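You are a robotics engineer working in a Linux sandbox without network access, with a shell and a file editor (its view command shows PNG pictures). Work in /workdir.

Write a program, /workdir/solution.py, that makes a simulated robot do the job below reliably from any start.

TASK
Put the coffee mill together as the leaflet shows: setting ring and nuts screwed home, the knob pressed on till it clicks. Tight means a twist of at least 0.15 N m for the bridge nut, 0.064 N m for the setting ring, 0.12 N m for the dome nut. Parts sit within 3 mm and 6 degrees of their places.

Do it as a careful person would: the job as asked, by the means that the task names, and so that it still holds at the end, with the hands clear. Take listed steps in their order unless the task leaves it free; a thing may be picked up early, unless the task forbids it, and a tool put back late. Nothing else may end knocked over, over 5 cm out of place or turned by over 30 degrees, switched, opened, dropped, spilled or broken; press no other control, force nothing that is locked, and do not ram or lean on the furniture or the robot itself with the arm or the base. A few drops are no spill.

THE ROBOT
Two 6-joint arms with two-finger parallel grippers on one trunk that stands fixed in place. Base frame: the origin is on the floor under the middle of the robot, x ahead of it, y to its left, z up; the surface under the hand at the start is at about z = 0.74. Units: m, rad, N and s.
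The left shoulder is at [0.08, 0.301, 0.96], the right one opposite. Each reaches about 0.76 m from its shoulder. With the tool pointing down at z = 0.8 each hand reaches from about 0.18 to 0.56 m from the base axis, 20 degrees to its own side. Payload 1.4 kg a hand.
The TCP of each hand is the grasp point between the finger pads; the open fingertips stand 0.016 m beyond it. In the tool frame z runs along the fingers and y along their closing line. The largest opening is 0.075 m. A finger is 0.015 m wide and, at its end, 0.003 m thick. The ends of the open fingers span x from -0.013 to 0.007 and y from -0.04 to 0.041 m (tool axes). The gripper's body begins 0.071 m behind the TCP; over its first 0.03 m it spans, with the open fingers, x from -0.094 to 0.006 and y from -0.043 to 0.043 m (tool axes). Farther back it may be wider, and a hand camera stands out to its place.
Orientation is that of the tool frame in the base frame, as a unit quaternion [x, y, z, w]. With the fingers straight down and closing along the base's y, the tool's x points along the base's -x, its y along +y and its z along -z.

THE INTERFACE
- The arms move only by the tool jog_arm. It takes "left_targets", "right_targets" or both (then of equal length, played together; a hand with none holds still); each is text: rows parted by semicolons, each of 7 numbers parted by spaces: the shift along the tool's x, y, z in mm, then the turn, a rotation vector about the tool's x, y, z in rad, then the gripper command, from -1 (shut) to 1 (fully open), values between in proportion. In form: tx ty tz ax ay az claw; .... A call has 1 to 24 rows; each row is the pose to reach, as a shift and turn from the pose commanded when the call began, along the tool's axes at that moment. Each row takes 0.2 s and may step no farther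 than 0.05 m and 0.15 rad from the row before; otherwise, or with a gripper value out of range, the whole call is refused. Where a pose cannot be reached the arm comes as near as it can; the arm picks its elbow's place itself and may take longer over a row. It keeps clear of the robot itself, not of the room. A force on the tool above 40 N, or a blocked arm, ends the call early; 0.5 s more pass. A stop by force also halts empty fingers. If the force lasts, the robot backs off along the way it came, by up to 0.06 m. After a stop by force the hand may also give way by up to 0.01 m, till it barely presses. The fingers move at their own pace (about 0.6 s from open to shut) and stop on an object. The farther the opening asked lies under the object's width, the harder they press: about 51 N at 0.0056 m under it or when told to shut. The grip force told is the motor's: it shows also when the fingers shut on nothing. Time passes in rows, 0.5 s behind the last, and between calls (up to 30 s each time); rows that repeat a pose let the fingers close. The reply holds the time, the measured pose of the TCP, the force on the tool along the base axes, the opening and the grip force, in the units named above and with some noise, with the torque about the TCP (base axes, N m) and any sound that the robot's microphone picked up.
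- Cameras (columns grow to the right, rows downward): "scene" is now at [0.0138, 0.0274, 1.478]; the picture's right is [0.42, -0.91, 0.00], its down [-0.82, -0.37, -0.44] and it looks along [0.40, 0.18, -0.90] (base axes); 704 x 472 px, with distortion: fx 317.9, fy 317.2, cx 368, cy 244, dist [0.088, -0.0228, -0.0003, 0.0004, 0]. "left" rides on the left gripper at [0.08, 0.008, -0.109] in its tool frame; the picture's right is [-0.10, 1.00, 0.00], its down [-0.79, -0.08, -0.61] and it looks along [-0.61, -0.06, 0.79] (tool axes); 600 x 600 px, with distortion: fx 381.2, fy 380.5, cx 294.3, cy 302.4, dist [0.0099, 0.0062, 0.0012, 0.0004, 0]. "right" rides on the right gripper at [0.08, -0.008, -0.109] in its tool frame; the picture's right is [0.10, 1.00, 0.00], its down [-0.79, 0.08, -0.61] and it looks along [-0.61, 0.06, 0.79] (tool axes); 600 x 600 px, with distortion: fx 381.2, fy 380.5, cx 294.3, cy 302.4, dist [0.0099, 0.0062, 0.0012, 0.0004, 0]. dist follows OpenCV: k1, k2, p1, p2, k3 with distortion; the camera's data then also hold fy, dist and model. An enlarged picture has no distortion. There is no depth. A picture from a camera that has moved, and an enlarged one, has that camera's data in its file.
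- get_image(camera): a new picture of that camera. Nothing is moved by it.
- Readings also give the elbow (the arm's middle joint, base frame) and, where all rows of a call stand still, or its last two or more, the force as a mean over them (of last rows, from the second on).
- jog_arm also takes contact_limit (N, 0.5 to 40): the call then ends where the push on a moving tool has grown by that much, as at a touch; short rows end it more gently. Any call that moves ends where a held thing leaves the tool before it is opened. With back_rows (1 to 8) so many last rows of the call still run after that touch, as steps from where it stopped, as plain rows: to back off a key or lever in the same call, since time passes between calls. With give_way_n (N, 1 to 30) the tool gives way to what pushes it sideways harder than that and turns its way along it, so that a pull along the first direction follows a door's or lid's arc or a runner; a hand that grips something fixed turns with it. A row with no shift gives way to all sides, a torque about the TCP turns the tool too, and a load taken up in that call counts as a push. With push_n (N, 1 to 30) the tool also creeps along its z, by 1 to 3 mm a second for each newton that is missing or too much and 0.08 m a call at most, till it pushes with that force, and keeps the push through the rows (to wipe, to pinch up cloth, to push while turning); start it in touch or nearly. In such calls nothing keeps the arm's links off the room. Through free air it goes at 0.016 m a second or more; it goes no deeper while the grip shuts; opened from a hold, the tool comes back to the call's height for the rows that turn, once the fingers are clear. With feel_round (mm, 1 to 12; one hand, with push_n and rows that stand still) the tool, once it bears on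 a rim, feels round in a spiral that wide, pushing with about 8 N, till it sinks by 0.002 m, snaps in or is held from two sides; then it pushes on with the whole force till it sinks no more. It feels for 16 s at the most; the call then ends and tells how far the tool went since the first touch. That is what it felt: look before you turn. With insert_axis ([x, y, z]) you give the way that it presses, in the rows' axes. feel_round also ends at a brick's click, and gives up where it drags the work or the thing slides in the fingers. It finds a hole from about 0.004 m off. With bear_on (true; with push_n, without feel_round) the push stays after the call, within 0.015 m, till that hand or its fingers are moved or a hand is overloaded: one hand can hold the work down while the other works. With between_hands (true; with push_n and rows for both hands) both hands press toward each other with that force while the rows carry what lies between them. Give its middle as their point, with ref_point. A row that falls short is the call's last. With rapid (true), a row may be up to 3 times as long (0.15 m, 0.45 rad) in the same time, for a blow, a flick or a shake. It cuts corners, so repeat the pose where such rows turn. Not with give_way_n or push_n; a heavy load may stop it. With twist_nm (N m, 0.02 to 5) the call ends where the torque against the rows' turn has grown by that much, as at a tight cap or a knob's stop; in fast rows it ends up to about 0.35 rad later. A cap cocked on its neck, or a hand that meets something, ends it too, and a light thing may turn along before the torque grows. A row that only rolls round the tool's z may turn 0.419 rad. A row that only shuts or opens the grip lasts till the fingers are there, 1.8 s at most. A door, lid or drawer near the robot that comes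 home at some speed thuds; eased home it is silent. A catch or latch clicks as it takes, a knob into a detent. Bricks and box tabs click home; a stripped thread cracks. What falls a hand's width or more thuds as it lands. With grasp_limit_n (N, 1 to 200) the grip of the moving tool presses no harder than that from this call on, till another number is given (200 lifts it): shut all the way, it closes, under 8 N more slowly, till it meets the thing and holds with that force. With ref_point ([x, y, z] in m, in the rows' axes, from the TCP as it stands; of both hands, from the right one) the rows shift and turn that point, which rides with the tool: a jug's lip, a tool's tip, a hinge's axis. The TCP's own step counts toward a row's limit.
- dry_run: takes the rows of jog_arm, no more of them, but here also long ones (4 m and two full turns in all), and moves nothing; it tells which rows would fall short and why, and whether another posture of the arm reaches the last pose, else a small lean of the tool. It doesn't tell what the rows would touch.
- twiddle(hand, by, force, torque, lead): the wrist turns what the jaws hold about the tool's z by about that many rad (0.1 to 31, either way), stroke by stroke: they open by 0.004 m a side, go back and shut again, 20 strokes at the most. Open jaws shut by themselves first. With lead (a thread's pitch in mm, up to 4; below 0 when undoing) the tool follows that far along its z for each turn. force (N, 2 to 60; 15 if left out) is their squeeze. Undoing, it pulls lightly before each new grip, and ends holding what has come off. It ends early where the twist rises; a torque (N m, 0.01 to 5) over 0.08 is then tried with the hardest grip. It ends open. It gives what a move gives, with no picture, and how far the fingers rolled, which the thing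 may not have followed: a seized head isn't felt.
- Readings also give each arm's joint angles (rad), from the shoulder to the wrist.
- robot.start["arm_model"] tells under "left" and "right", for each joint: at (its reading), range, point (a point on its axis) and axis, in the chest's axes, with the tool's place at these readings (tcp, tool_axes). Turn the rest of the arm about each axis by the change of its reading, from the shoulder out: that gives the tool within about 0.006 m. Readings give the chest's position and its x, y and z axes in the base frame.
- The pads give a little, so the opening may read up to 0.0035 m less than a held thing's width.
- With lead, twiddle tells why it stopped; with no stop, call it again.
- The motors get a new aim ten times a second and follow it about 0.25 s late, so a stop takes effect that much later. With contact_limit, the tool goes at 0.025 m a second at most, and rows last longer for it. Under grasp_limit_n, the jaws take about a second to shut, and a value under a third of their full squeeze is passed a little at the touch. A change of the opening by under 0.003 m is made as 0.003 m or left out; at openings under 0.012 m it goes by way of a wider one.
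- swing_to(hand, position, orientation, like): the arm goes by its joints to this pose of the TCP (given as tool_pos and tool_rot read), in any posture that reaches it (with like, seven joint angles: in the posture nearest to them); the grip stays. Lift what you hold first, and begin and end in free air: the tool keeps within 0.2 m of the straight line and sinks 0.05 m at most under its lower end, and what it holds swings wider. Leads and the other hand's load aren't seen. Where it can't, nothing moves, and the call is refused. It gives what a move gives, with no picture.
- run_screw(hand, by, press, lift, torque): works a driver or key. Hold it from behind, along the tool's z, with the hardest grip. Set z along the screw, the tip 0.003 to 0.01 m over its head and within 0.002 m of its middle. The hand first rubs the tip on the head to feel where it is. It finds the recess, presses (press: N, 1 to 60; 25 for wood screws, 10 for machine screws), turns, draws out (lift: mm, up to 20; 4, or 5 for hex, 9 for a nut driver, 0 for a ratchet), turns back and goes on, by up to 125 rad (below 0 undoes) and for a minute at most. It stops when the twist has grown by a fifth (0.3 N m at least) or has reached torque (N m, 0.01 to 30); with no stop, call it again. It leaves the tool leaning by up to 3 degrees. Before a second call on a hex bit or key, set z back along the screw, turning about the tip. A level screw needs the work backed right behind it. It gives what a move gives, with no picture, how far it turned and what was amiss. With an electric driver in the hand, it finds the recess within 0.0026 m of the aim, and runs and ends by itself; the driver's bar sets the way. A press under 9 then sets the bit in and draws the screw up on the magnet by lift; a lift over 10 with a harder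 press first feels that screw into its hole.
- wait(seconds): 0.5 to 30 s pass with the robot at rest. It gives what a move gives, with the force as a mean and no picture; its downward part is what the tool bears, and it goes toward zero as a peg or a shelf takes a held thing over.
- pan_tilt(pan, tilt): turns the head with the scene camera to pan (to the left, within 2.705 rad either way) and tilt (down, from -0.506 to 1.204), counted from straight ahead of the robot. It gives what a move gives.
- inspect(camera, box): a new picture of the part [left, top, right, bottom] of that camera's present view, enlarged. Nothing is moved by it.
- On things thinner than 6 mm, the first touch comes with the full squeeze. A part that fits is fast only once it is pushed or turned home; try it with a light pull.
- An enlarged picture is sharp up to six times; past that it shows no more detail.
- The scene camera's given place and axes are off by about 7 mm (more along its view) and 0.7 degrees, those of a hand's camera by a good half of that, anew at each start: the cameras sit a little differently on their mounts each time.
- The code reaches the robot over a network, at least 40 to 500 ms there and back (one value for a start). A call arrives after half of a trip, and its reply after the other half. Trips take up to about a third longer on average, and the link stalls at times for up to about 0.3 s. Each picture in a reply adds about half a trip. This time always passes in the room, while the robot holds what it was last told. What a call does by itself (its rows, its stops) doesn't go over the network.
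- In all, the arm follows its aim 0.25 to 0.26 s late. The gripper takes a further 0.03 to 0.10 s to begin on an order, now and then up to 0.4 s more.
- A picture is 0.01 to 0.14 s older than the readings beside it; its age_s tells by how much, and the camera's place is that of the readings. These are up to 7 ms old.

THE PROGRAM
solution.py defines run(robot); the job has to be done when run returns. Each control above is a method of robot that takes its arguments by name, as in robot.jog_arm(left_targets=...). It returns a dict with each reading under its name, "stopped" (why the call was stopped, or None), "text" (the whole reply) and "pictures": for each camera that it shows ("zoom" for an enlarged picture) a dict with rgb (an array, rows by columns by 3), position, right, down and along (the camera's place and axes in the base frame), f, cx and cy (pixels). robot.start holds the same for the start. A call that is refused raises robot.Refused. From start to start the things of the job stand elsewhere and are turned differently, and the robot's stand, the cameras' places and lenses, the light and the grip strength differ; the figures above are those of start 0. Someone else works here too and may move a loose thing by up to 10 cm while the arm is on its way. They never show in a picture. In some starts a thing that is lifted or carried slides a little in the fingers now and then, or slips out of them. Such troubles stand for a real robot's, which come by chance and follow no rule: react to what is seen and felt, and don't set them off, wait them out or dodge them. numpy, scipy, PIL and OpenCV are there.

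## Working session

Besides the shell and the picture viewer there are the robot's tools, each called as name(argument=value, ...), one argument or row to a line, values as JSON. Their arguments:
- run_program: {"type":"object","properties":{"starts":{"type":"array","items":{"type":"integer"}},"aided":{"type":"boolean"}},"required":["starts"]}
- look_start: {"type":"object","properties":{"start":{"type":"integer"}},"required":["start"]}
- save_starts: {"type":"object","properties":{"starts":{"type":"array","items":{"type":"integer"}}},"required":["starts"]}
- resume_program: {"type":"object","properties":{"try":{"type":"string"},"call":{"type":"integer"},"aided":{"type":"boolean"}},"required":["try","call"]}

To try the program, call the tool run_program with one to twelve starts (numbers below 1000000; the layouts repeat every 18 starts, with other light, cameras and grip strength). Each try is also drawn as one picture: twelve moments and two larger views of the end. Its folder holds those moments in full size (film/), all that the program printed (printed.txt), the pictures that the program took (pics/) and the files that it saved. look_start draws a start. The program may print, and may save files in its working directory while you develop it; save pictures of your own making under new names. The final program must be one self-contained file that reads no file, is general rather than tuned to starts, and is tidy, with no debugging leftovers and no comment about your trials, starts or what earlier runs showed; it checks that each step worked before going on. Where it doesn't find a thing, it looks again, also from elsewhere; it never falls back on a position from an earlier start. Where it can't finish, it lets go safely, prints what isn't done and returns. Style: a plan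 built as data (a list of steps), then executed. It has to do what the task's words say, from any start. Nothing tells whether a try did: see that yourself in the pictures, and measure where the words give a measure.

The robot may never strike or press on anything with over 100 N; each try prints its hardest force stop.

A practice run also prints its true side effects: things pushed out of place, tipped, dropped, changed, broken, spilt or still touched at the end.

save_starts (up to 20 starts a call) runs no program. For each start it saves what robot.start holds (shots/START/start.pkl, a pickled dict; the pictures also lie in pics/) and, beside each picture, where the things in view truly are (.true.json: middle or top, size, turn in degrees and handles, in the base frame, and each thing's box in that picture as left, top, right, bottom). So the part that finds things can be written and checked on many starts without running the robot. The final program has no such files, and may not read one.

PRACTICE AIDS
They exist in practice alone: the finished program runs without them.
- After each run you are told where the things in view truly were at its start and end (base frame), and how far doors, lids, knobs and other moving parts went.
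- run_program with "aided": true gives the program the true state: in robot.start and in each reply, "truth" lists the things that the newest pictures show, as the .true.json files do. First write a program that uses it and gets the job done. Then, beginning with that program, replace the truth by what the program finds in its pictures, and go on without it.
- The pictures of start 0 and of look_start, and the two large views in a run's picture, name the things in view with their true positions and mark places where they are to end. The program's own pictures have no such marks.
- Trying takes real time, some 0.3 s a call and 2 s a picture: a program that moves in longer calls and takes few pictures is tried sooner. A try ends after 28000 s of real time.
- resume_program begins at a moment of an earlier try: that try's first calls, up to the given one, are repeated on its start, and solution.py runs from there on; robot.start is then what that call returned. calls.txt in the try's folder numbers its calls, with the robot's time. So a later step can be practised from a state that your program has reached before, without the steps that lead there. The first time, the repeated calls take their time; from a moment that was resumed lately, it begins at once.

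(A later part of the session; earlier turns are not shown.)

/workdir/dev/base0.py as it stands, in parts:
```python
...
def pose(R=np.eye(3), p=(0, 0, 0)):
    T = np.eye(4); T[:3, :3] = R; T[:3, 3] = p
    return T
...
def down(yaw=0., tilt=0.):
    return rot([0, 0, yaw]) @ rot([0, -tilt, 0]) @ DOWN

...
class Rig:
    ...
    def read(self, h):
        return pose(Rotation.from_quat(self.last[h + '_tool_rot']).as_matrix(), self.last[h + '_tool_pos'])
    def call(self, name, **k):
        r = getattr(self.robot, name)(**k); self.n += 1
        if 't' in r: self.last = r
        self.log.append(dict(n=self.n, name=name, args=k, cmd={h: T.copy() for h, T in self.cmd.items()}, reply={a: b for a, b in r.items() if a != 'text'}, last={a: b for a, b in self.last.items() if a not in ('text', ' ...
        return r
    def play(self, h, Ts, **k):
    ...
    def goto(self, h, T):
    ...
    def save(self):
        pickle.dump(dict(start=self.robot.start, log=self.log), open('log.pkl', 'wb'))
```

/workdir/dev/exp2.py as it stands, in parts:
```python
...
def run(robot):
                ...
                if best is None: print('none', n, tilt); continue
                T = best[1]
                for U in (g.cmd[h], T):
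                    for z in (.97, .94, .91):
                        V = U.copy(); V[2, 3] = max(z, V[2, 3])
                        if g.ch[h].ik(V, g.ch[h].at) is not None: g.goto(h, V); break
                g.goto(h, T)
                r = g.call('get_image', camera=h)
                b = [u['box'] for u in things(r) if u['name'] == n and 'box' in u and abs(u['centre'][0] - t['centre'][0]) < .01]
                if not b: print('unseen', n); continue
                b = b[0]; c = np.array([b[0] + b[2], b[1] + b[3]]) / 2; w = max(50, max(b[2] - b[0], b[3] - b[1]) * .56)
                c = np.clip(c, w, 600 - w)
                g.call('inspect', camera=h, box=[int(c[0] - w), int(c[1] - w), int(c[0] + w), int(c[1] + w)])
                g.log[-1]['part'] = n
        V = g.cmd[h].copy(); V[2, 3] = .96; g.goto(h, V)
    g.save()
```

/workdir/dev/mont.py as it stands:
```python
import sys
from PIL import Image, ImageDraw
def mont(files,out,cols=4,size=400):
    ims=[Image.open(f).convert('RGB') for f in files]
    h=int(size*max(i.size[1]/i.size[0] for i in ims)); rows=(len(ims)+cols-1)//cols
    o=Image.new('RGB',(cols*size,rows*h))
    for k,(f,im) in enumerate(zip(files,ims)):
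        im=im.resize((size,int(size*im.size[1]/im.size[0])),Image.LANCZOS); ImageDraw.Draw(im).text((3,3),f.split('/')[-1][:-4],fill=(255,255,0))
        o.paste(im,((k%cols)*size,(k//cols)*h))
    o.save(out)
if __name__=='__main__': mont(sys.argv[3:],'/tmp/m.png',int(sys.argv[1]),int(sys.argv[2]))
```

run_program(
  starts=[3,8],
  aided=true,
)

```text
start 3: the program ran to its end; ended at 160 s after 112 calls; force stops 0; side effects: none; picture: runs/007_start3/film.png
truly, at the start (base frame, m): mill case middle [0.362, 0.096, 0.804], turned -84.0 degrees; grounds drawer middle [0.429, 0.395, 0.772], turned -94.0 degrees; ring burr middle [0.446, 0.298, 0.759], turned -78.0 degrees; burr spindle middle [0.377, 0.269, 0.802], turned -108.0 degrees; mill funnel middle [0.278, 0.413, 0.768], turned -94.0 degrees; bearing bridge middle [0.286, 0.274, 0.763], turned -94.0 degrees; spindle bush middle [0.494, -0.133, 0.757], turned 25.0 degrees; thrust washer middle [0.447, -0.186, 0.76], turned -90.0 degrees; lock washer middle [0.359, -0.108, 0.76], turned -90.0 degrees; mill crank middle [0.359, -0.225, 0.772], turned -90.0 degrees; bridge nut middle [0.212, 0.175, 0.745], turned -21.0 degrees; setting ring middle [0.553, -0.252, 0.744], turned 69.0 degrees; dome nut middle [0.222, -0.197, 0.758], turned 149.0 degrees; crank knob middle [0.267, -0.24, 0.767], turned -90.0 degrees; crank parts board middle [0.355, -0.2, 0.752], turned -90.0 degrees; burr parts board middle [0.356, 0.332, 0.749], turned -94.0 degrees
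truly, at the end (base frame, m): mill case middle [0.362, 0.096, 0.804], turned -84.0 degrees; grounds drawer middle [0.429, 0.395, 0.772], turned -94.0 degrees; ring burr middle [0.446, 0.298, 0.759], turned -78.0 degrees; burr spindle middle [0.377, 0.269, 0.802], turned -108.0 degrees; mill funnel middle [0.278, 0.413, 0.768], turned -94.0 degrees; bearing bridge middle [0.286, 0.274, 0.763], turned -94.0 degrees; spindle bush middle [0.494, -0.133, 0.757], turned 25.0 degrees; thrust washer middle [0.447, -0.186, 0.76], turned -90.0 degrees; lock washer middle [0.359, -0.108, 0.76], turned -90.0 degrees; mill crank middle [0.359, -0.225, 0.772], turned -90.0 degrees; bridge nut middle [0.207, 0.473, 0.749], turned 85.0 degrees; bridge nut middle [0.212, 0.175, 0.745], turned -21.0 degrees; setting ring middle [0.553, -0.252, 0.744], turned 69.0 degrees; dome nut middle [0.222, -0.197, 0.758], turned 149.0 degrees; crank knob middle [0.267, -0.24, 0.767], turned -90.0 degrees; crank parts board middle [0.355, -0.2, 0.752], turned -90.0 degrees
unseen mill case
unseen mill case
unseen grounds drawer
unseen grounds drawer
unseen ring burr
unseen ring burr
unseen burr spindle
unseen burr spindle
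unseen mill funnel
unseen mill funnel
unseen bearing bridge
unseen bearing bridge
unseen bridge nut
unseen bridge nut
unseen spindle bush
unseen spindle bush
unseen thrust washer
unseen thrust washer
unseen lock washer
unseen lock washer
unseen mill crank
unseen mill crank
unseen setting ring
unseen setting ring
unseen dome nut
unseen dome nut
unseen crank knob
unseen crank knob

start 8: the program ran to its end; ended at 143 s after 108 calls; force stops 0; side effects: none; picture: runs/007_start8/film.png
truly, at the start (base frame, m): mill case middle [0.344, 0.054, 0.804], turned -13.0 degrees; grounds drawer middle [0.403, 0.461, 0.769], turned 161.0 degrees; ring burr middle [0.533, 0.214, 0.749], turned 178.0 degrees; burr spindle middle [0.359, 0.292, 0.758], turned -136.0 degrees; mill funnel middle [0.245, 0.392, 0.768], turned 34.0 degrees; bearing bridge middle [0.293, 0.242, 0.763], turned -91.0 degrees; spindle bush middle [0.504, -0.169, 0.757], turned 170.0 degrees; thrust washer middle [0.447, -0.236, 0.76], turned -90.0 degrees; lock washer middle [0.359, -0.158, 0.76], turned -90.0 degrees; mill crank middle [0.359, -0.275, 0.772], turned -90.0 degrees; bridge nut middle [0.243, 0.176, 0.755], turned -36.0 degrees; bridge nut middle [0.426, 0.196, 0.755], turned 107.0 degrees; setting ring middle [0.526, -0.227, 0.744], turned -28.0 degrees; dome nut middle [0.286, -0.433, 0.749], turned 172.0 degrees; crank knob middle [0.422, -0.306, 0.763], turned 56.0 degrees; crank parts board middle [0.355, -0.25, 0.752], turned -90.0 degrees
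truly, at the end (base frame, m): mill case middle [0.344, 0.054, 0.804], turned -13.0 degrees; grounds drawer middle [0.48, 0.494, 0.767], turned 163.0 degrees; ring burr middle [0.533, 0.214, 0.749], turned 178.0 degrees; burr spindle middle [0.359, 0.292, 0.758], turned -136.0 degrees; mill funnel middle [0.245, 0.392, 0.768], turned 34.0 degrees; bearing bridge middle [0.293, 0.242, 0.763], turned -91.0 degrees; spindle bush middle [0.504, -0.169, 0.757], turned 170.0 degrees; thrust washer middle [0.447, -0.236, 0.76], turned -90.0 degrees; lock washer middle [0.359, -0.158, 0.76], turned -90.0 degrees; mill crank middle [0.359, -0.275, 0.772], turned -90.0 degrees; bridge nut middle [0.243, 0.176, 0.755], turned -36.0 degrees; bridge nut middle [0.426, 0.196, 0.755], turned 107.0 degrees; setting ring middle [0.526, -0.227, 0.744], turned -28.0 degrees; dome nut middle [0.286, -0.433, 0.749], turned 172.0 degrees; crank knob middle [0.422, -0.306, 0.763], turned 56.0 degrees; crank parts board middle [0.355, -0.25, 0.752], turned -90.0 degrees
unseen mill case
unseen mill case
unseen grounds drawer
unseen grounds drawer
unseen ring burr
unseen ring burr
unseen burr spindle
unseen burr spindle
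unseen mill funnel
unseen mill funnel
unseen bearing bridge
unseen bearing bridge
unseen bridge nut
unseen bridge nut
unseen spindle bush
unseen spindle bush
unseen thrust washer
unseen thrust washer
unseen lock washer
unseen lock washer
unseen mill crank
unseen mill crank
unseen setting ring
unseen setting ring
unseen dome nut
unseen dome nut
unseen crank knob
unseen crank knob
```

```bash
cd /workdir; python3 - <<'EOF'
exec(open('dev/base0.py').read())
d=pickle.load(open('runs/007_start8/log.pkl','rb'))
k=0
for e in d['log']:
    if e['name']=='get_image':
        t=e['reply']['truth']
        if k==0: print(type(t), t[:2])
        k+=1
        if k<9: print(e['n'],e['last']['t'],e['last']['left_tool_pos'],len(t),[(u['centre']) for u in t if 'drawer' in u['name']])
print(max(np.linalg.norm(e['last']['left_force']) for e in d['log']))
EOF
ls runs/007_start8/pics | head -8 | tr '\n' ' '; python3 dev/mont.py 4 400 $(ls runs/007_start8/pics/*_left.png | sed -n 2,9p)
```

```text
<class 'list'> [{'name': 'mill case', 'centre': [0.344, 0.054, 0.804], 'size': [0.128, 0.128, 0.128], 'yaw': -13.0, 'tilt': 0, 'foot_top_z': [0.74, 0.868]}, {'name': 'grounds drawer', 'centre': [0.403, 0.461, 0.769], 'size': [0.1, 0.123, 0.044], 'yaw': 161.0, 'tilt': 8, 'foot_top_z': [0.737, 0.802]}]
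5 5.8 [0.3339, 0.0539, 0.9332] 16 [[0.403, 0.461, 0.769]]
9 9.8 [0.2164, 0.0564, 0.9085] 16 [[0.403, 0.461, 0.769]]
13 15.9 [0.4061, 0.463, 0.8733] 16 [[0.403, 0.461, 0.769]]
17 21.0 [0.3403, 0.4618, 0.8445] 16 [[0.428, 0.471, 0.768]]
20 25.8 [0.543, 0.2174, 0.8223] 16 [[0.48, 0.494, 0.767]]
22 28.5 [0.5212, 0.1794, 0.7985] 16 [[0.48, 0.494, 0.767]]
25 32.8 [0.3512, 0.2912, 0.8874] 16 [[0.48, 0.494, 0.767]]
29 37.6 [0.3014, 0.2923, 0.8477] 16 [[0.48, 0.494, 0.767]]
11.873921003611233
000_left.json 000_left.png 000_right.json 000_right.png 000_scene.json 000_scene.png 006_left.json 006_left.png 
```

View /tmp/m.png

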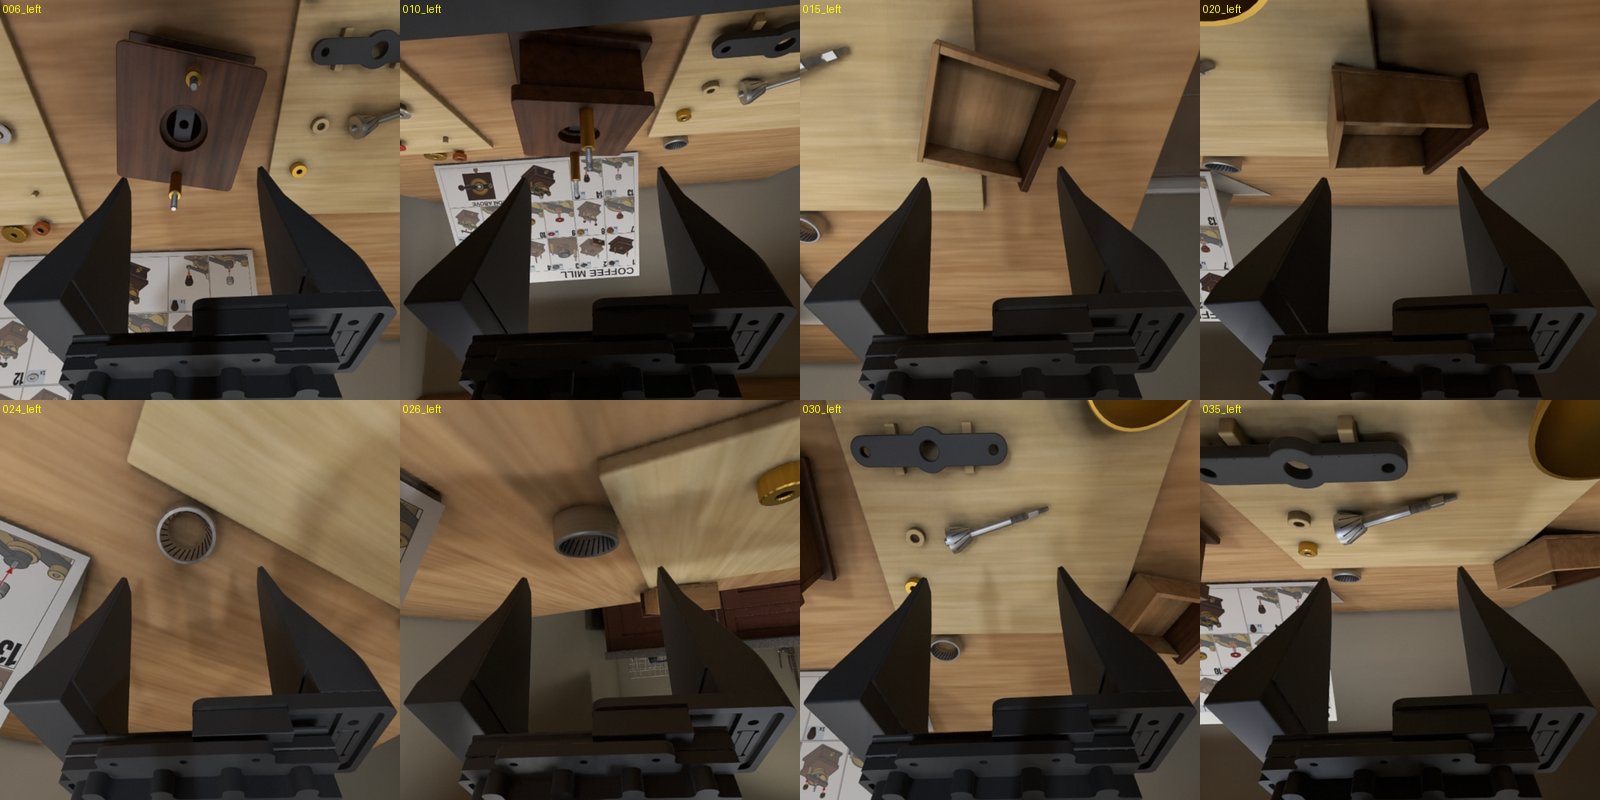

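```bash
cd /workdir; python3 - <<'EOF'
s=open('dev/exp2.py').read()
a=s.index("                b = [u['box']"); b=s.index("                c = np.clip(c, w")
s=s[:a]+"""                p = r['pictures'][h]; v = np.array(t['centre']) - p['position']; z = v @ p['along']
                c = np.array([p['cx'] + p['f'] * v @ p['right'] / z, p['cy'] + p['f'] * v @ p['down'] / z]); w = min(200, max(55, max(t['size']) * .6 * p['f'] / z + 30))
"""+s[b:]
s=s.replace("    g.save()","""    g.goto('left', pose(down(.9), [.2, .55, .99]))
    g.goto('right', pose(down(1.2, .6), [.33, -.25, .98]))
    for yaw, claw in ((0, 1), (0, -1), (-1.5, -1), (-1.5, 1), (1.5, 1)):
        g.claw['left'] = claw
        g.goto('left', pose(down(yaw), [.36, .08, .93])); g.play('left', [g.cmd['left']] * 4)
        g.call('get_image', camera='right'); g.call('get_image', camera='left')
        g.call('inspect', camera='left', box=[170, 200, 430, 460])
    g.save()""")
open('dev/exp2.py','w').write(s)
EOF
cat dev/base0.py dev/exp2.py > solution.py
```

```text
(no output)
```

run_program(
  starts=[3,26],
  aided=true,
)

```text
start 3: the program ran to its end; ended at 196 s after 167 calls; force stops 0; side effects: none; picture: runs/008_start3/film.png
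truly, at the start (base frame, m): mill case middle [0.362, 0.096, 0.804], turned -84.0 degrees; grounds drawer middle [0.429, 0.395, 0.772], turned -94.0 degrees; ring burr middle [0.446, 0.298, 0.759], turned -78.0 degrees; burr spindle middle [0.377, 0.269, 0.802], turned -108.0 degrees; mill funnel middle [0.278, 0.413, 0.768], turned -94.0 degrees; bearing bridge middle [0.286, 0.274, 0.763], turned -94.0 degrees; spindle bush middle [0.494, -0.133, 0.757], turned 25.0 degrees; thrust washer middle [0.447, -0.186, 0.76], turned -90.0 degrees; lock washer middle [0.359, -0.108, 0.76], turned -90.0 degrees; mill crank middle [0.359, -0.225, 0.772], turned -90.0 degrees; bridge nut middle [0.212, 0.175, 0.745], turned -21.0 degrees; setting ring middle [0.553, -0.252, 0.744], turned 69.0 degrees; dome nut middle [0.222, -0.197, 0.758], turned 149.0 degrees; crank knob middle [0.267, -0.24, 0.767], turned -90.0 degrees; crank parts board middle [0.355, -0.2, 0.752], turned -90.0 degrees; burr parts board middle [0.356, 0.332, 0.749], turned -94.0 degrees
truly, at the end (base frame, m): mill case middle [0.362, 0.096, 0.804], turned -84.0 degrees; grounds drawer middle [0.429, 0.395, 0.772], turned -94.0 degrees; ring burr middle [0.446, 0.298, 0.759], turned -78.0 degrees; burr spindle middle [0.377, 0.269, 0.802], turned -108.0 degrees; mill funnel middle [0.278, 0.413, 0.768], turned -94.0 degrees; bearing bridge middle [0.286, 0.274, 0.763], turned -94.0 degrees; spindle bush middle [0.494, -0.133, 0.757], turned 25.0 degrees; lock washer middle [0.359, -0.108, 0.76], turned -90.0 degrees; bridge nut middle [0.207, 0.473, 0.749], turned 85.0 degrees; bridge nut middle [0.212, 0.175, 0.745], turned -21.0 degrees; setting ring middle [0.553, -0.252, 0.744], turned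 69.0 degrees; crank parts board middle [0.355, -0.2, 0.752], turned -90.0 degrees

start 26: the program ran to its end; ended at 194 s after 163 calls; force stops 0; side effects: none; picture: runs/008_start26/film.png
truly, at the start (base frame, m): mill case middle [0.344, 0.054, 0.804], turned -13.0 degrees; grounds drawer middle [0.403, 0.461, 0.769], turned 161.0 degrees; ring burr middle [0.533, 0.214, 0.749], turned 178.0 degrees; burr spindle middle [0.359, 0.292, 0.758], turned -136.0 degrees; mill funnel middle [0.245, 0.392, 0.768], turned 34.0 degrees; bearing bridge middle [0.293, 0.242, 0.763], turned -91.0 degrees; spindle bush middle [0.504, -0.169, 0.757], turned 170.0 degrees; thrust washer middle [0.447, -0.236, 0.76], turned -90.0 degrees; lock washer middle [0.359, -0.158, 0.76], turned -90.0 degrees; mill crank middle [0.359, -0.275, 0.772], turned -90.0 degrees; bridge nut middle [0.243, 0.176, 0.755], turned -36.0 degrees; bridge nut middle [0.426, 0.196, 0.755], turned 107.0 degrees; setting ring middle [0.526, -0.227, 0.744], turned -28.0 degrees; dome nut middle [0.286, -0.433, 0.749], turned 172.0 degrees; crank knob middle [0.422, -0.306, 0.763], turned 56.0 degrees; burr parts board middle [0.361, 0.303, 0.749], turned -91.0 degrees
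truly, at the end (base frame, m): mill case middle [0.344, 0.054, 0.804], turned -13.0 degrees; grounds drawer middle [0.403, 0.461, 0.769], turned 161.0 degrees; ring burr middle [0.533, 0.214, 0.749], turned 178.0 degrees; burr spindle middle [0.359, 0.292, 0.758], turned -136.0 degrees; mill funnel middle [0.245, 0.392, 0.768], turned 34.0 degrees; bearing bridge middle [0.293, 0.242, 0.763], turned -91.0 degrees; spindle bush middle [0.504, -0.169, 0.757], turned 170.0 degrees; thrust washer middle [0.447, -0.236, 0.76], turned -90.0 degrees; lock washer middle [0.359, -0.158, 0.76], turned -90.0 degrees; mill crank middle [0.359, -0.275, 0.772], turned -90.0 degrees; bridge nut middle [0.243, 0.176, 0.755], turned -36.0 degrees; bridge nut middle [0.426, 0.196, 0.755], turned 107.0 degrees; setting ring middle [0.526, -0.227, 0.744], turned -28.0 degrees; dome nut middle [0.286, -0.433, 0.749], turned 172.0 degrees; crank knob middle [0.422, -0.306, 0.763], turned 56.0 degrees; crank parts board middle [0.355, -0.25, 0.752], turned -90.0 degrees
```

```bash
cd /workdir; ls runs/008_start3/pics/*zoom.png | wc -l; python3 dev/mont.py 4 480 $(ls runs/008_start3/pics/*_zoom.png | sed -n 1,12p)
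```

```text
33
```

View /tmp/m.png

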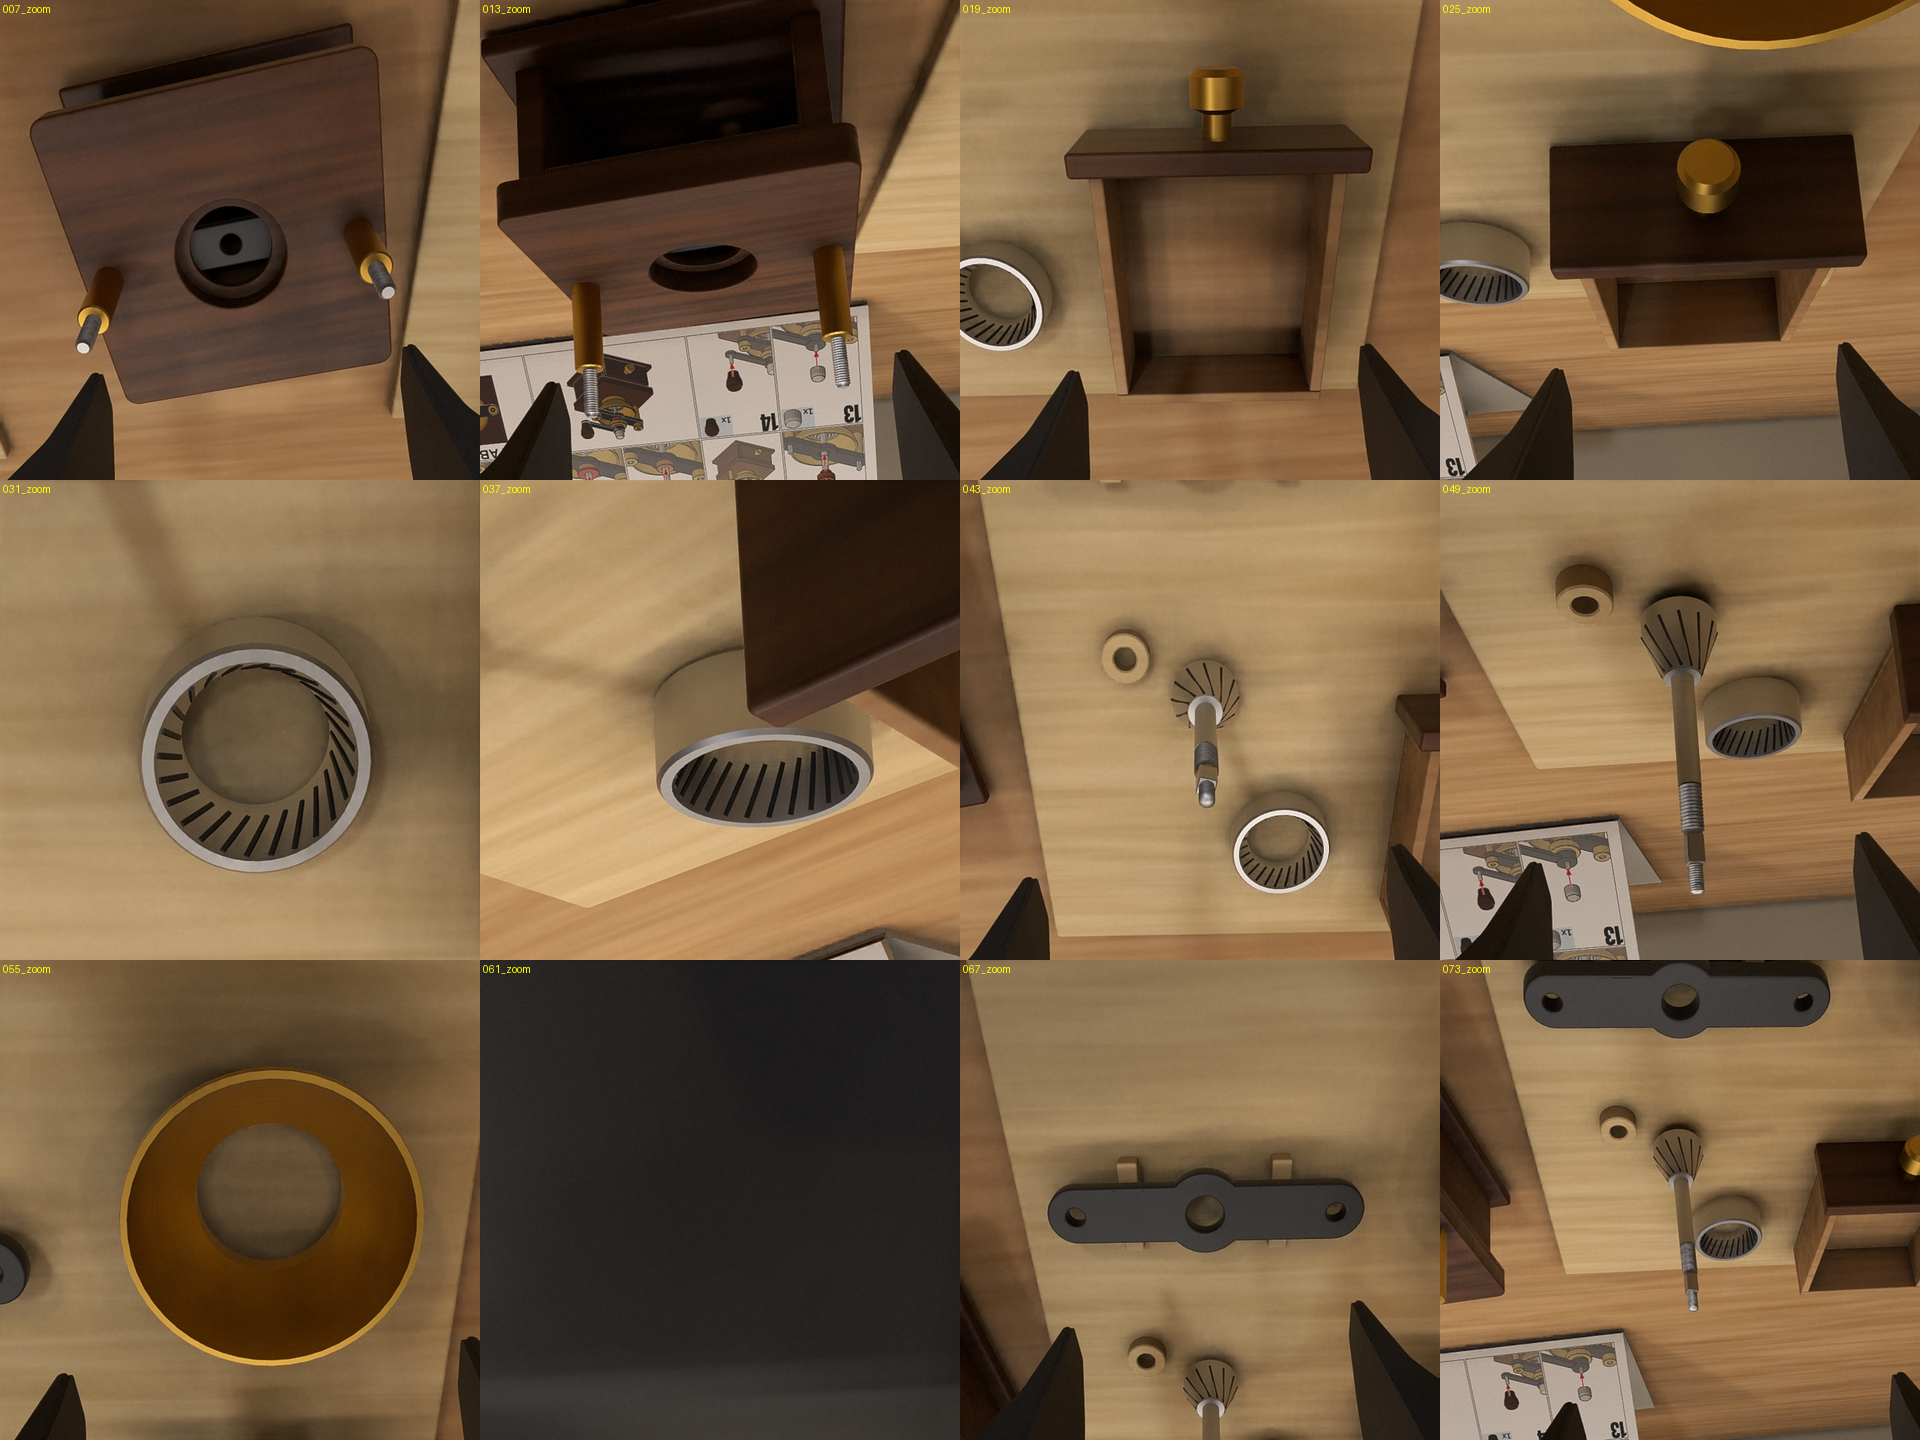

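```bash
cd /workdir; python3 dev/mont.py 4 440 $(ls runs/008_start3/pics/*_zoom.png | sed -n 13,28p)
```

```text
(no output)
```

View /tmp/m.png

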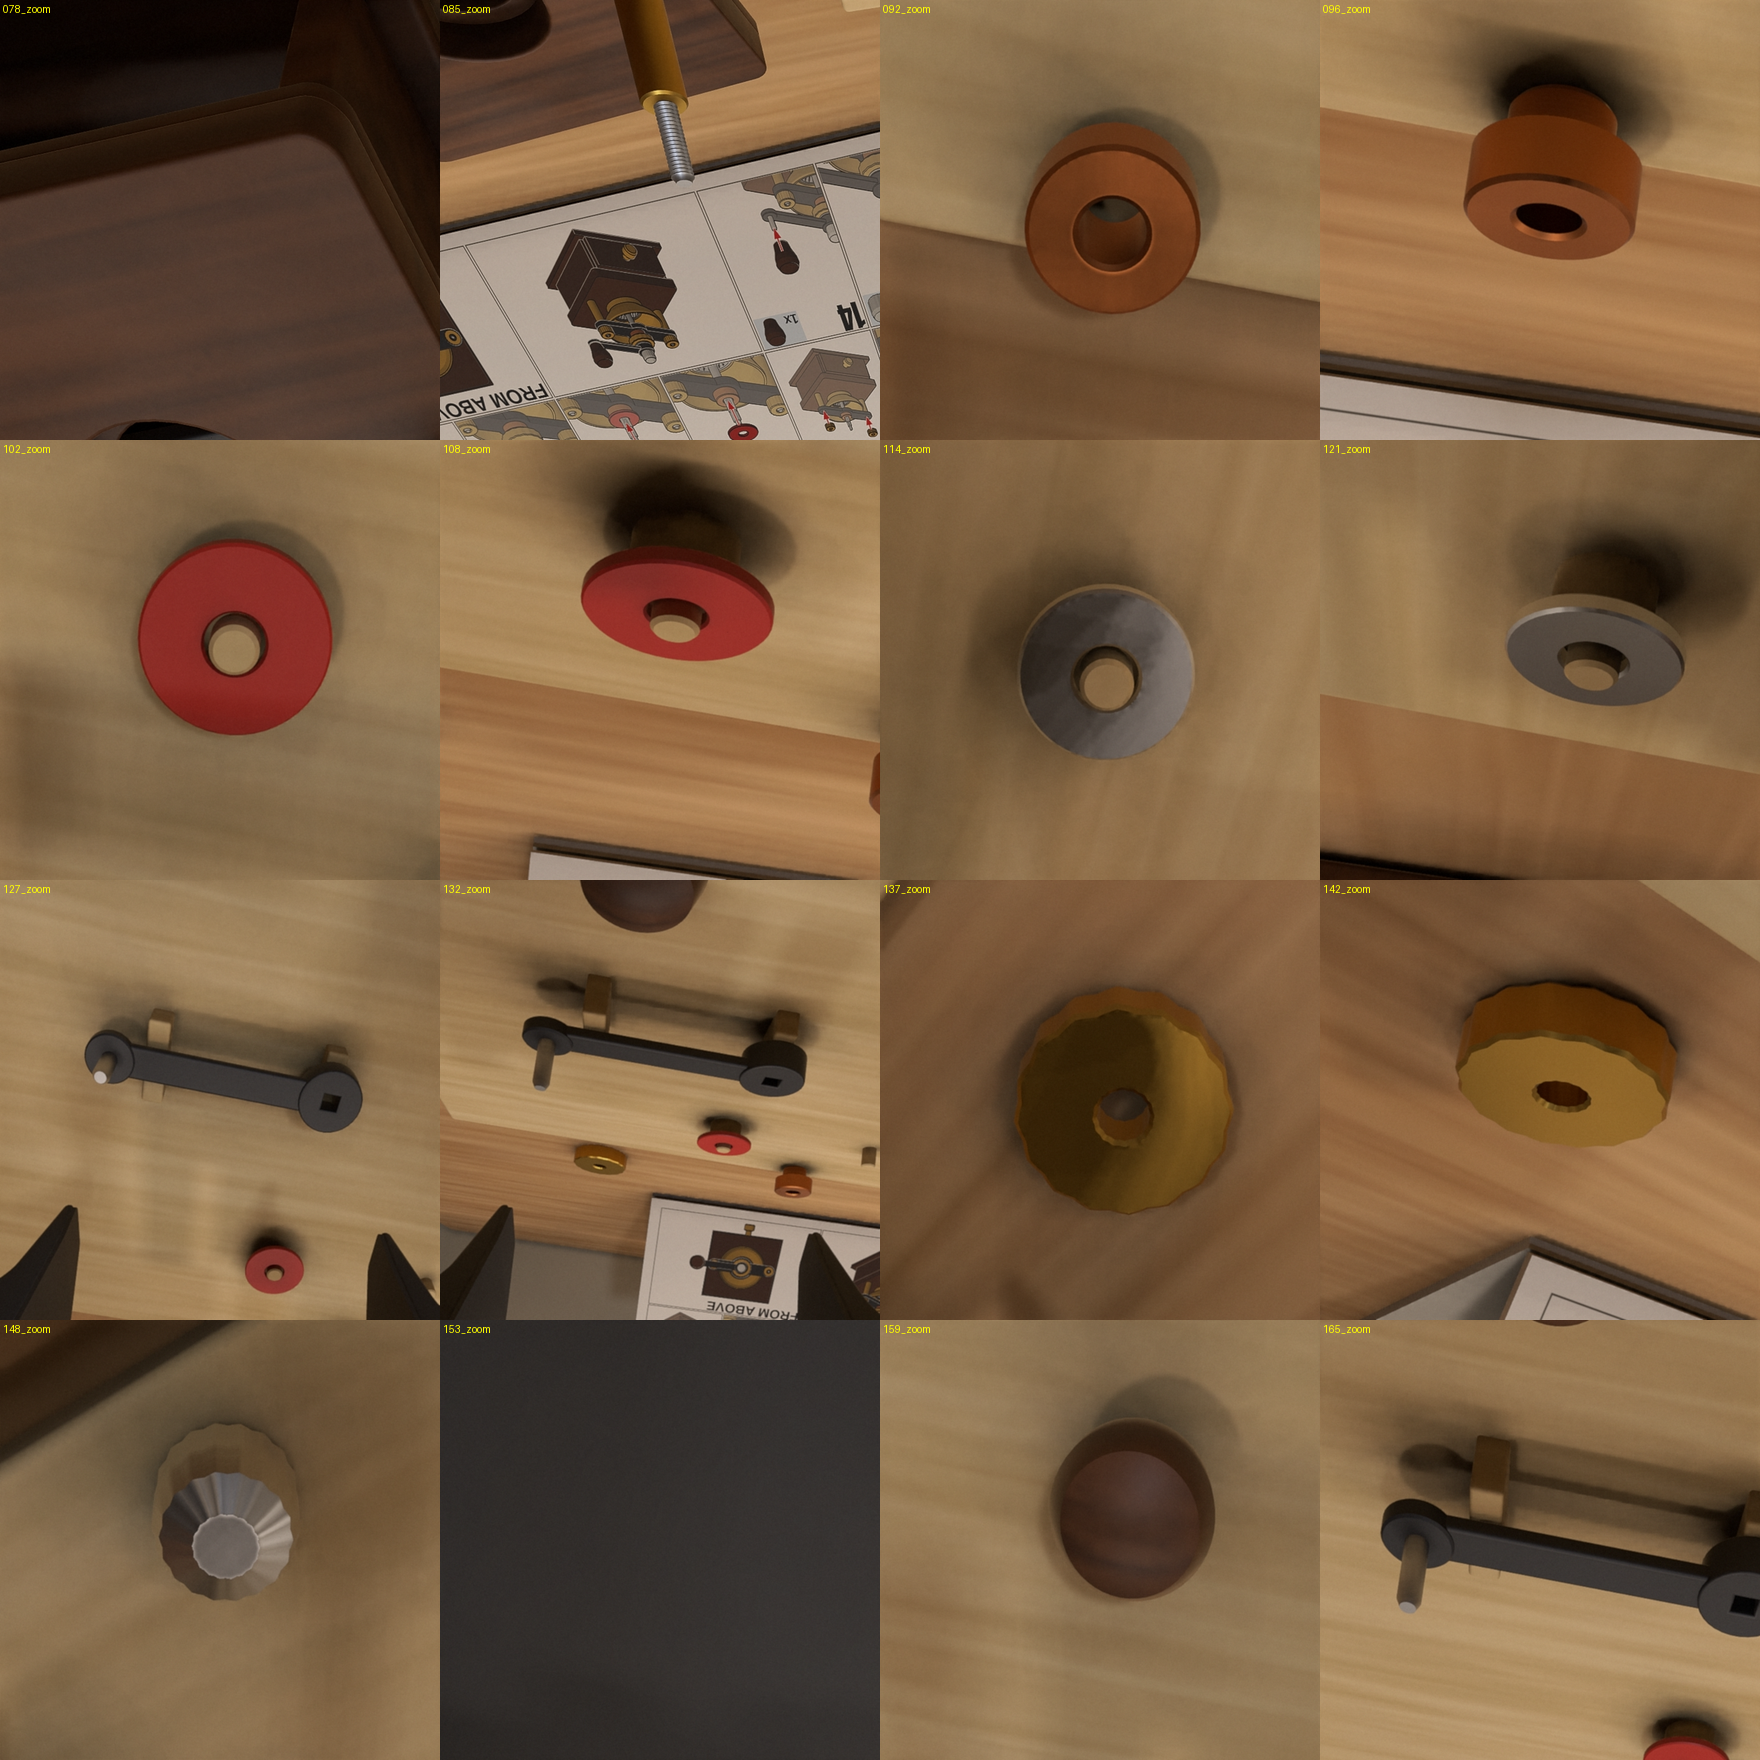

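```bash
cd /workdir; Z=($(ls runs/008_start26/pics/*_zoom.png)); python3 dev/mont.py 4 440 ${Z[6]} ${Z[7]} ${Z[8]} ${Z[9]} ${Z[12]} ${Z[13]} ${Z[24]} ${Z[25]} ${Z[26]} ${Z[27]} ${Z[28]} ${Z[29]} $(ls runs/008_start26/pics/*_right.png | tail -5 | sed -n '1p;3p;4p;5p')
```

```text
(no output)
```

View /tmp/m.png

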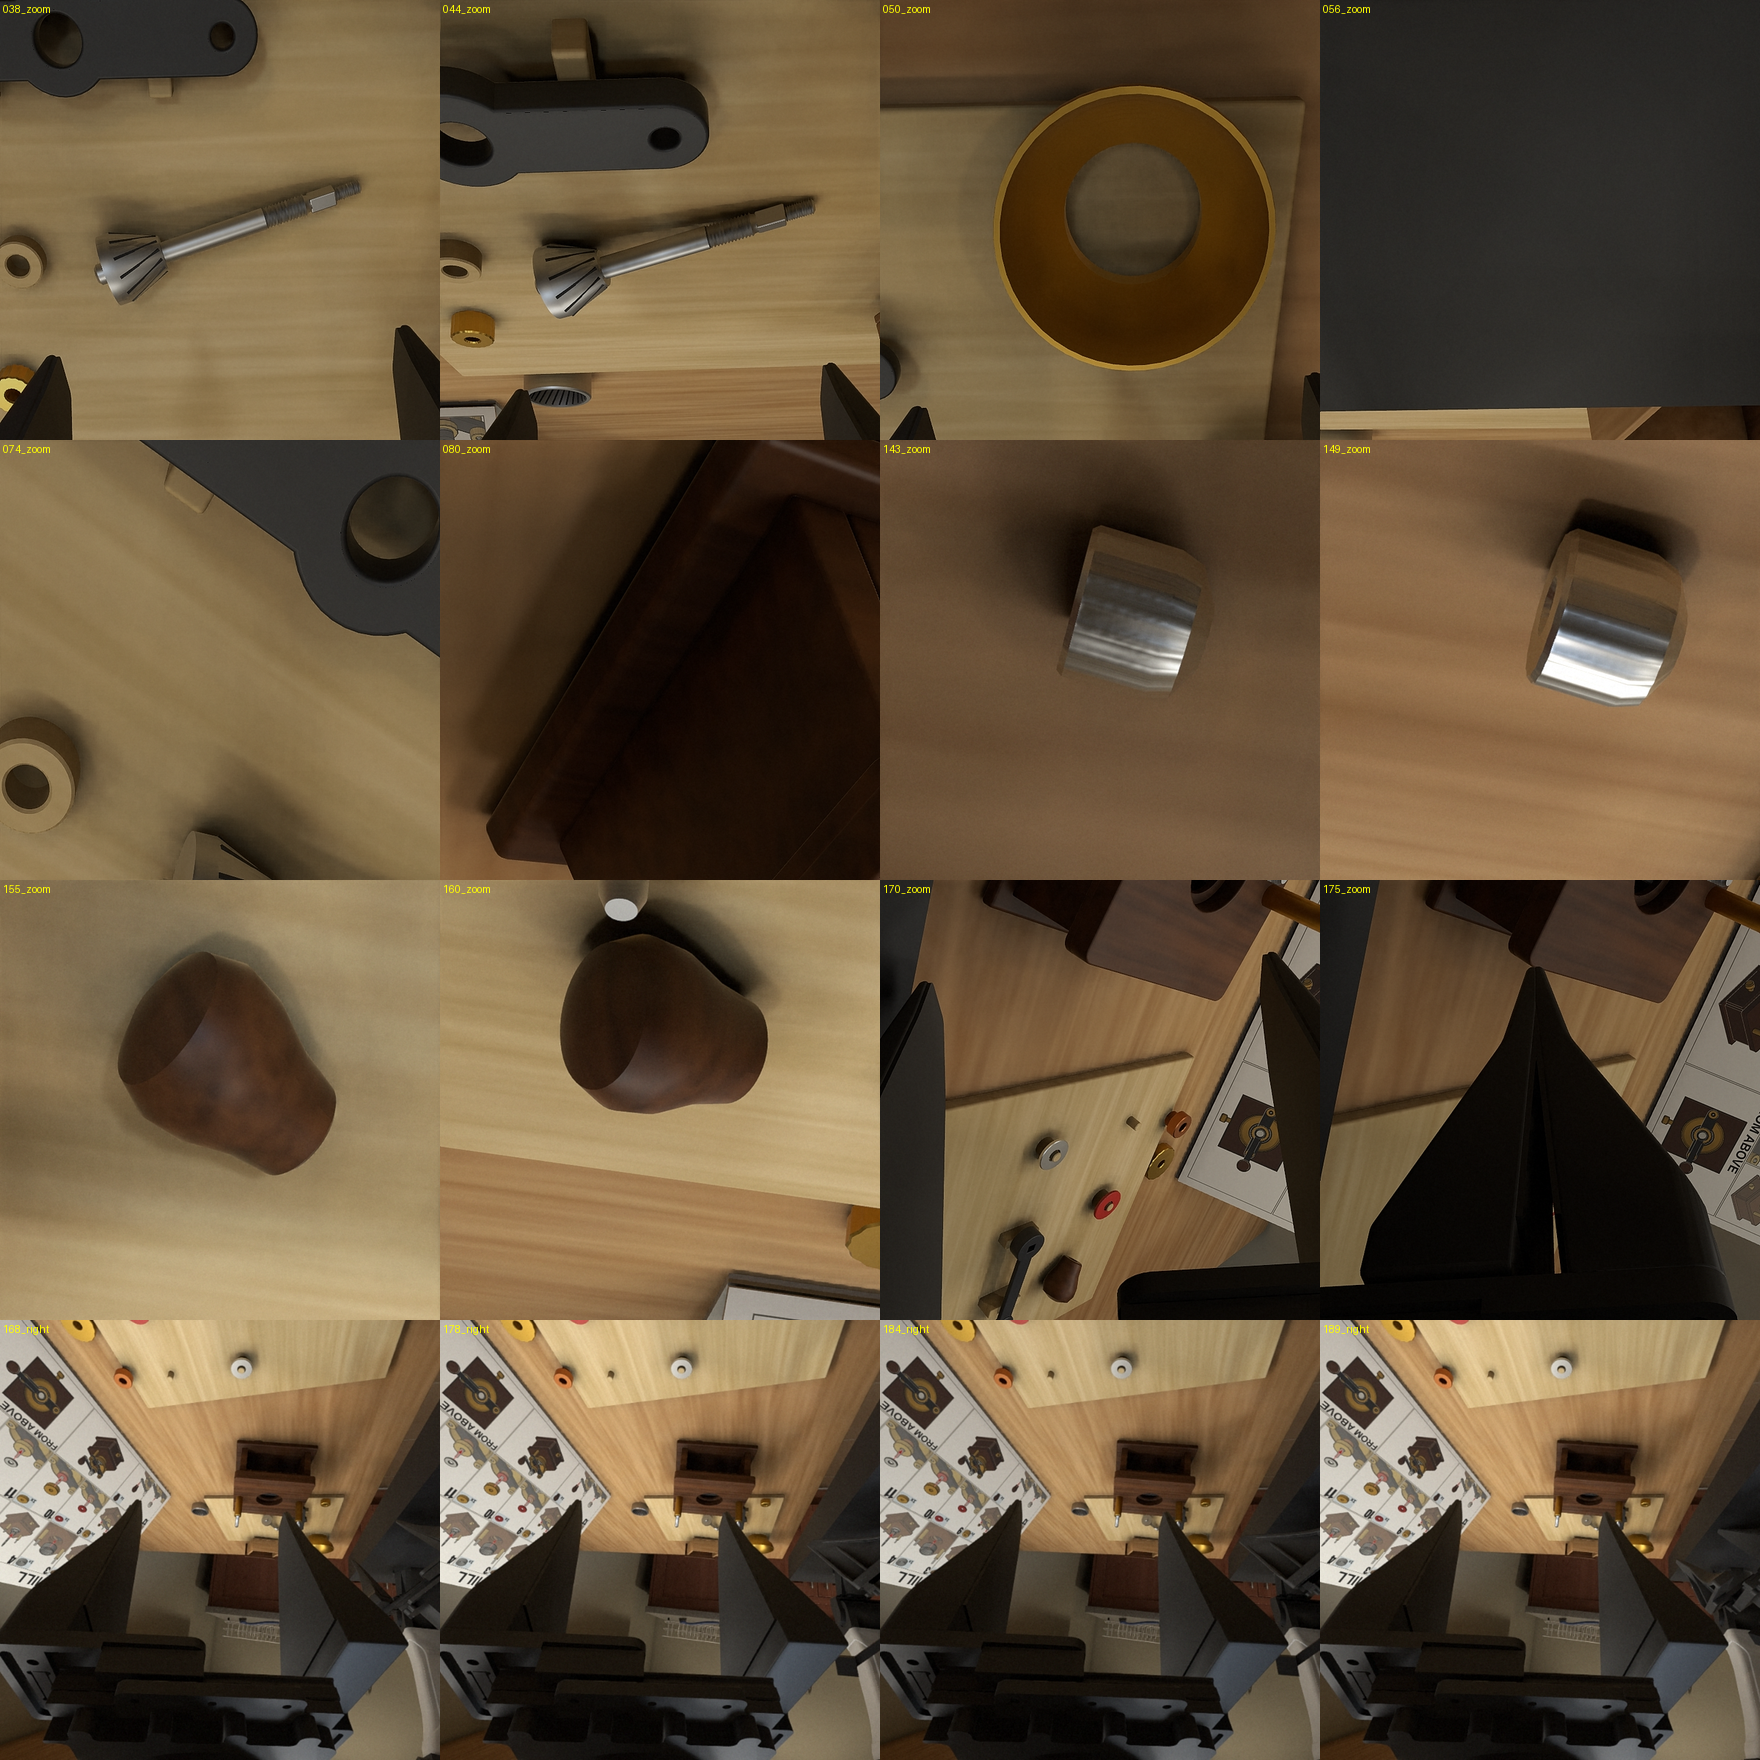

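```bash
cd /workdir; python3 - <<'EOF'
exec(open('dev/base0.py').read())
for run in ('008_start26','008_start3'):
  d=pickle.load(open(f'runs/{run}/log.pkl','rb'))
  std=set(d['log'][0]['reply'].keys())
  k=0
  for e in d['log']:
    if e['name']=='jog_arm':
        h='left' if 'left_targets' in e['args'] else 'right'
        ex={k:v for k,v in e['reply'].items() if k not in std and 'allow' not in k and 'mean' not in k}
        err=np.linalg.norm(e['cmd'][h][:3,3]-e['last'][h+'_tool_pos'])
        if ex and k<3: k+=1; print(e['n'],h,round(err,3),e['cmd'][h][:3,3],e['last'][h+'_tool_pos'],e['last'][h+'_joint angles'],ex,e['reply']['stopped'])
# plate corners from the scene picture of start 7
d=pickle.load(open('shots/7/start.pkl','rb')); p=d['pictures']['scene']
import cv2
K=np.array([[p['f'],0,p['cx']],[0,p['fy'],p['cy']],[0,0,1]])
for uv in ([878-704,1250-944],[1310-704,1285-944],[950-704,1262-944]):
    n=cv2.undistortPoints(np.array([[uv]],float),K,p['dist'])[0,0]; r=p['right']*n[0]+p['down']*n[1]+p['along']
    print([ (p['position']+r*(z-p['position'][2])/r[2]).round(3) for z in (.8,.85)])
EOF
```

```text
35 left 0.02 [0.295 0.291 0.829] [0.3026, 0.2922, 0.8479] [0.051, -0.461, 0.0, 2.876, -0.028, 1.607, 0.035] {'left hand out of reach, approached as far as the arm can': "row 4 (row 4: the arm would meet the robot's body; short by 0.015 m and 0.0 rad)"} None
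45 left 0.03 [0.172 0.392 0.844] [0.1759, 0.3983, 0.8727] [-1.201, -0.812, 0.0, 2.808, 0.805, 0.902, -1.087] {'left hand out of reach, approached as far as the arm can': "row 4 (row 4: the arm would meet the robot's body; short by 0.009 m and 0.0 rad)"} None
55 left 0.145 [0.229 0.241 0.834] [0.2374, 0.2406, 0.9791] [0.545, -0.852, 0.0, 2.442, 0.881, 1.927, 0.421] {'left hand out of reach, approached as far as the arm can': "row 1 (row 1: the arm would meet the robot's body; short by 0.017 m and 0.0 rad)"} None
58 left 0.009 [0.222 0.267 0.97 ] [0.225, 0.2683, 0.9783] [0.41, -0.845, 0.0, 2.403, 0.997, 1.89, 0.382] {'left hand out of reach, approached as far as the arm can': "row 6 (row 6: the arm would meet the robot's body; short by 0.006 m and 0.105 rad)"} None
59 left 0.145 [0.222 0.267 0.834] [0.2249, 0.2683, 0.9784] [0.41, -0.845, 0.0, 2.403, 0.998, 1.89, 0.382] {'left hand out of reach, approached as far as the arm can': "row 1 (row 1: the arm would meet the robot's body; short by 0.034 m and 0.0 rad)"} None
63 left 0.158 [0.209 0.175 0.97 ] [0.235, 0.242, 1.1102] [0.442, -0.403, 0.0, 1.611, 1.524, 1.812, 0.412] {'left hand out of reach, approached as far as the arm can': 'row 2 (row 2: joint 4 at its end (1 is at the shoulder); short by 0.007 m and 0.052 rad)'} None
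[array([0.115, 0.518, 0.8  ]), array([0.108, 0.481, 0.85 ])]
[array([ 0.214, -0.513,  0.8  ]), array([ 0.2  , -0.474,  0.85 ])]
[array([0.114, 0.335, 0.8  ]), array([0.107, 0.311, 0.85 ])]
```

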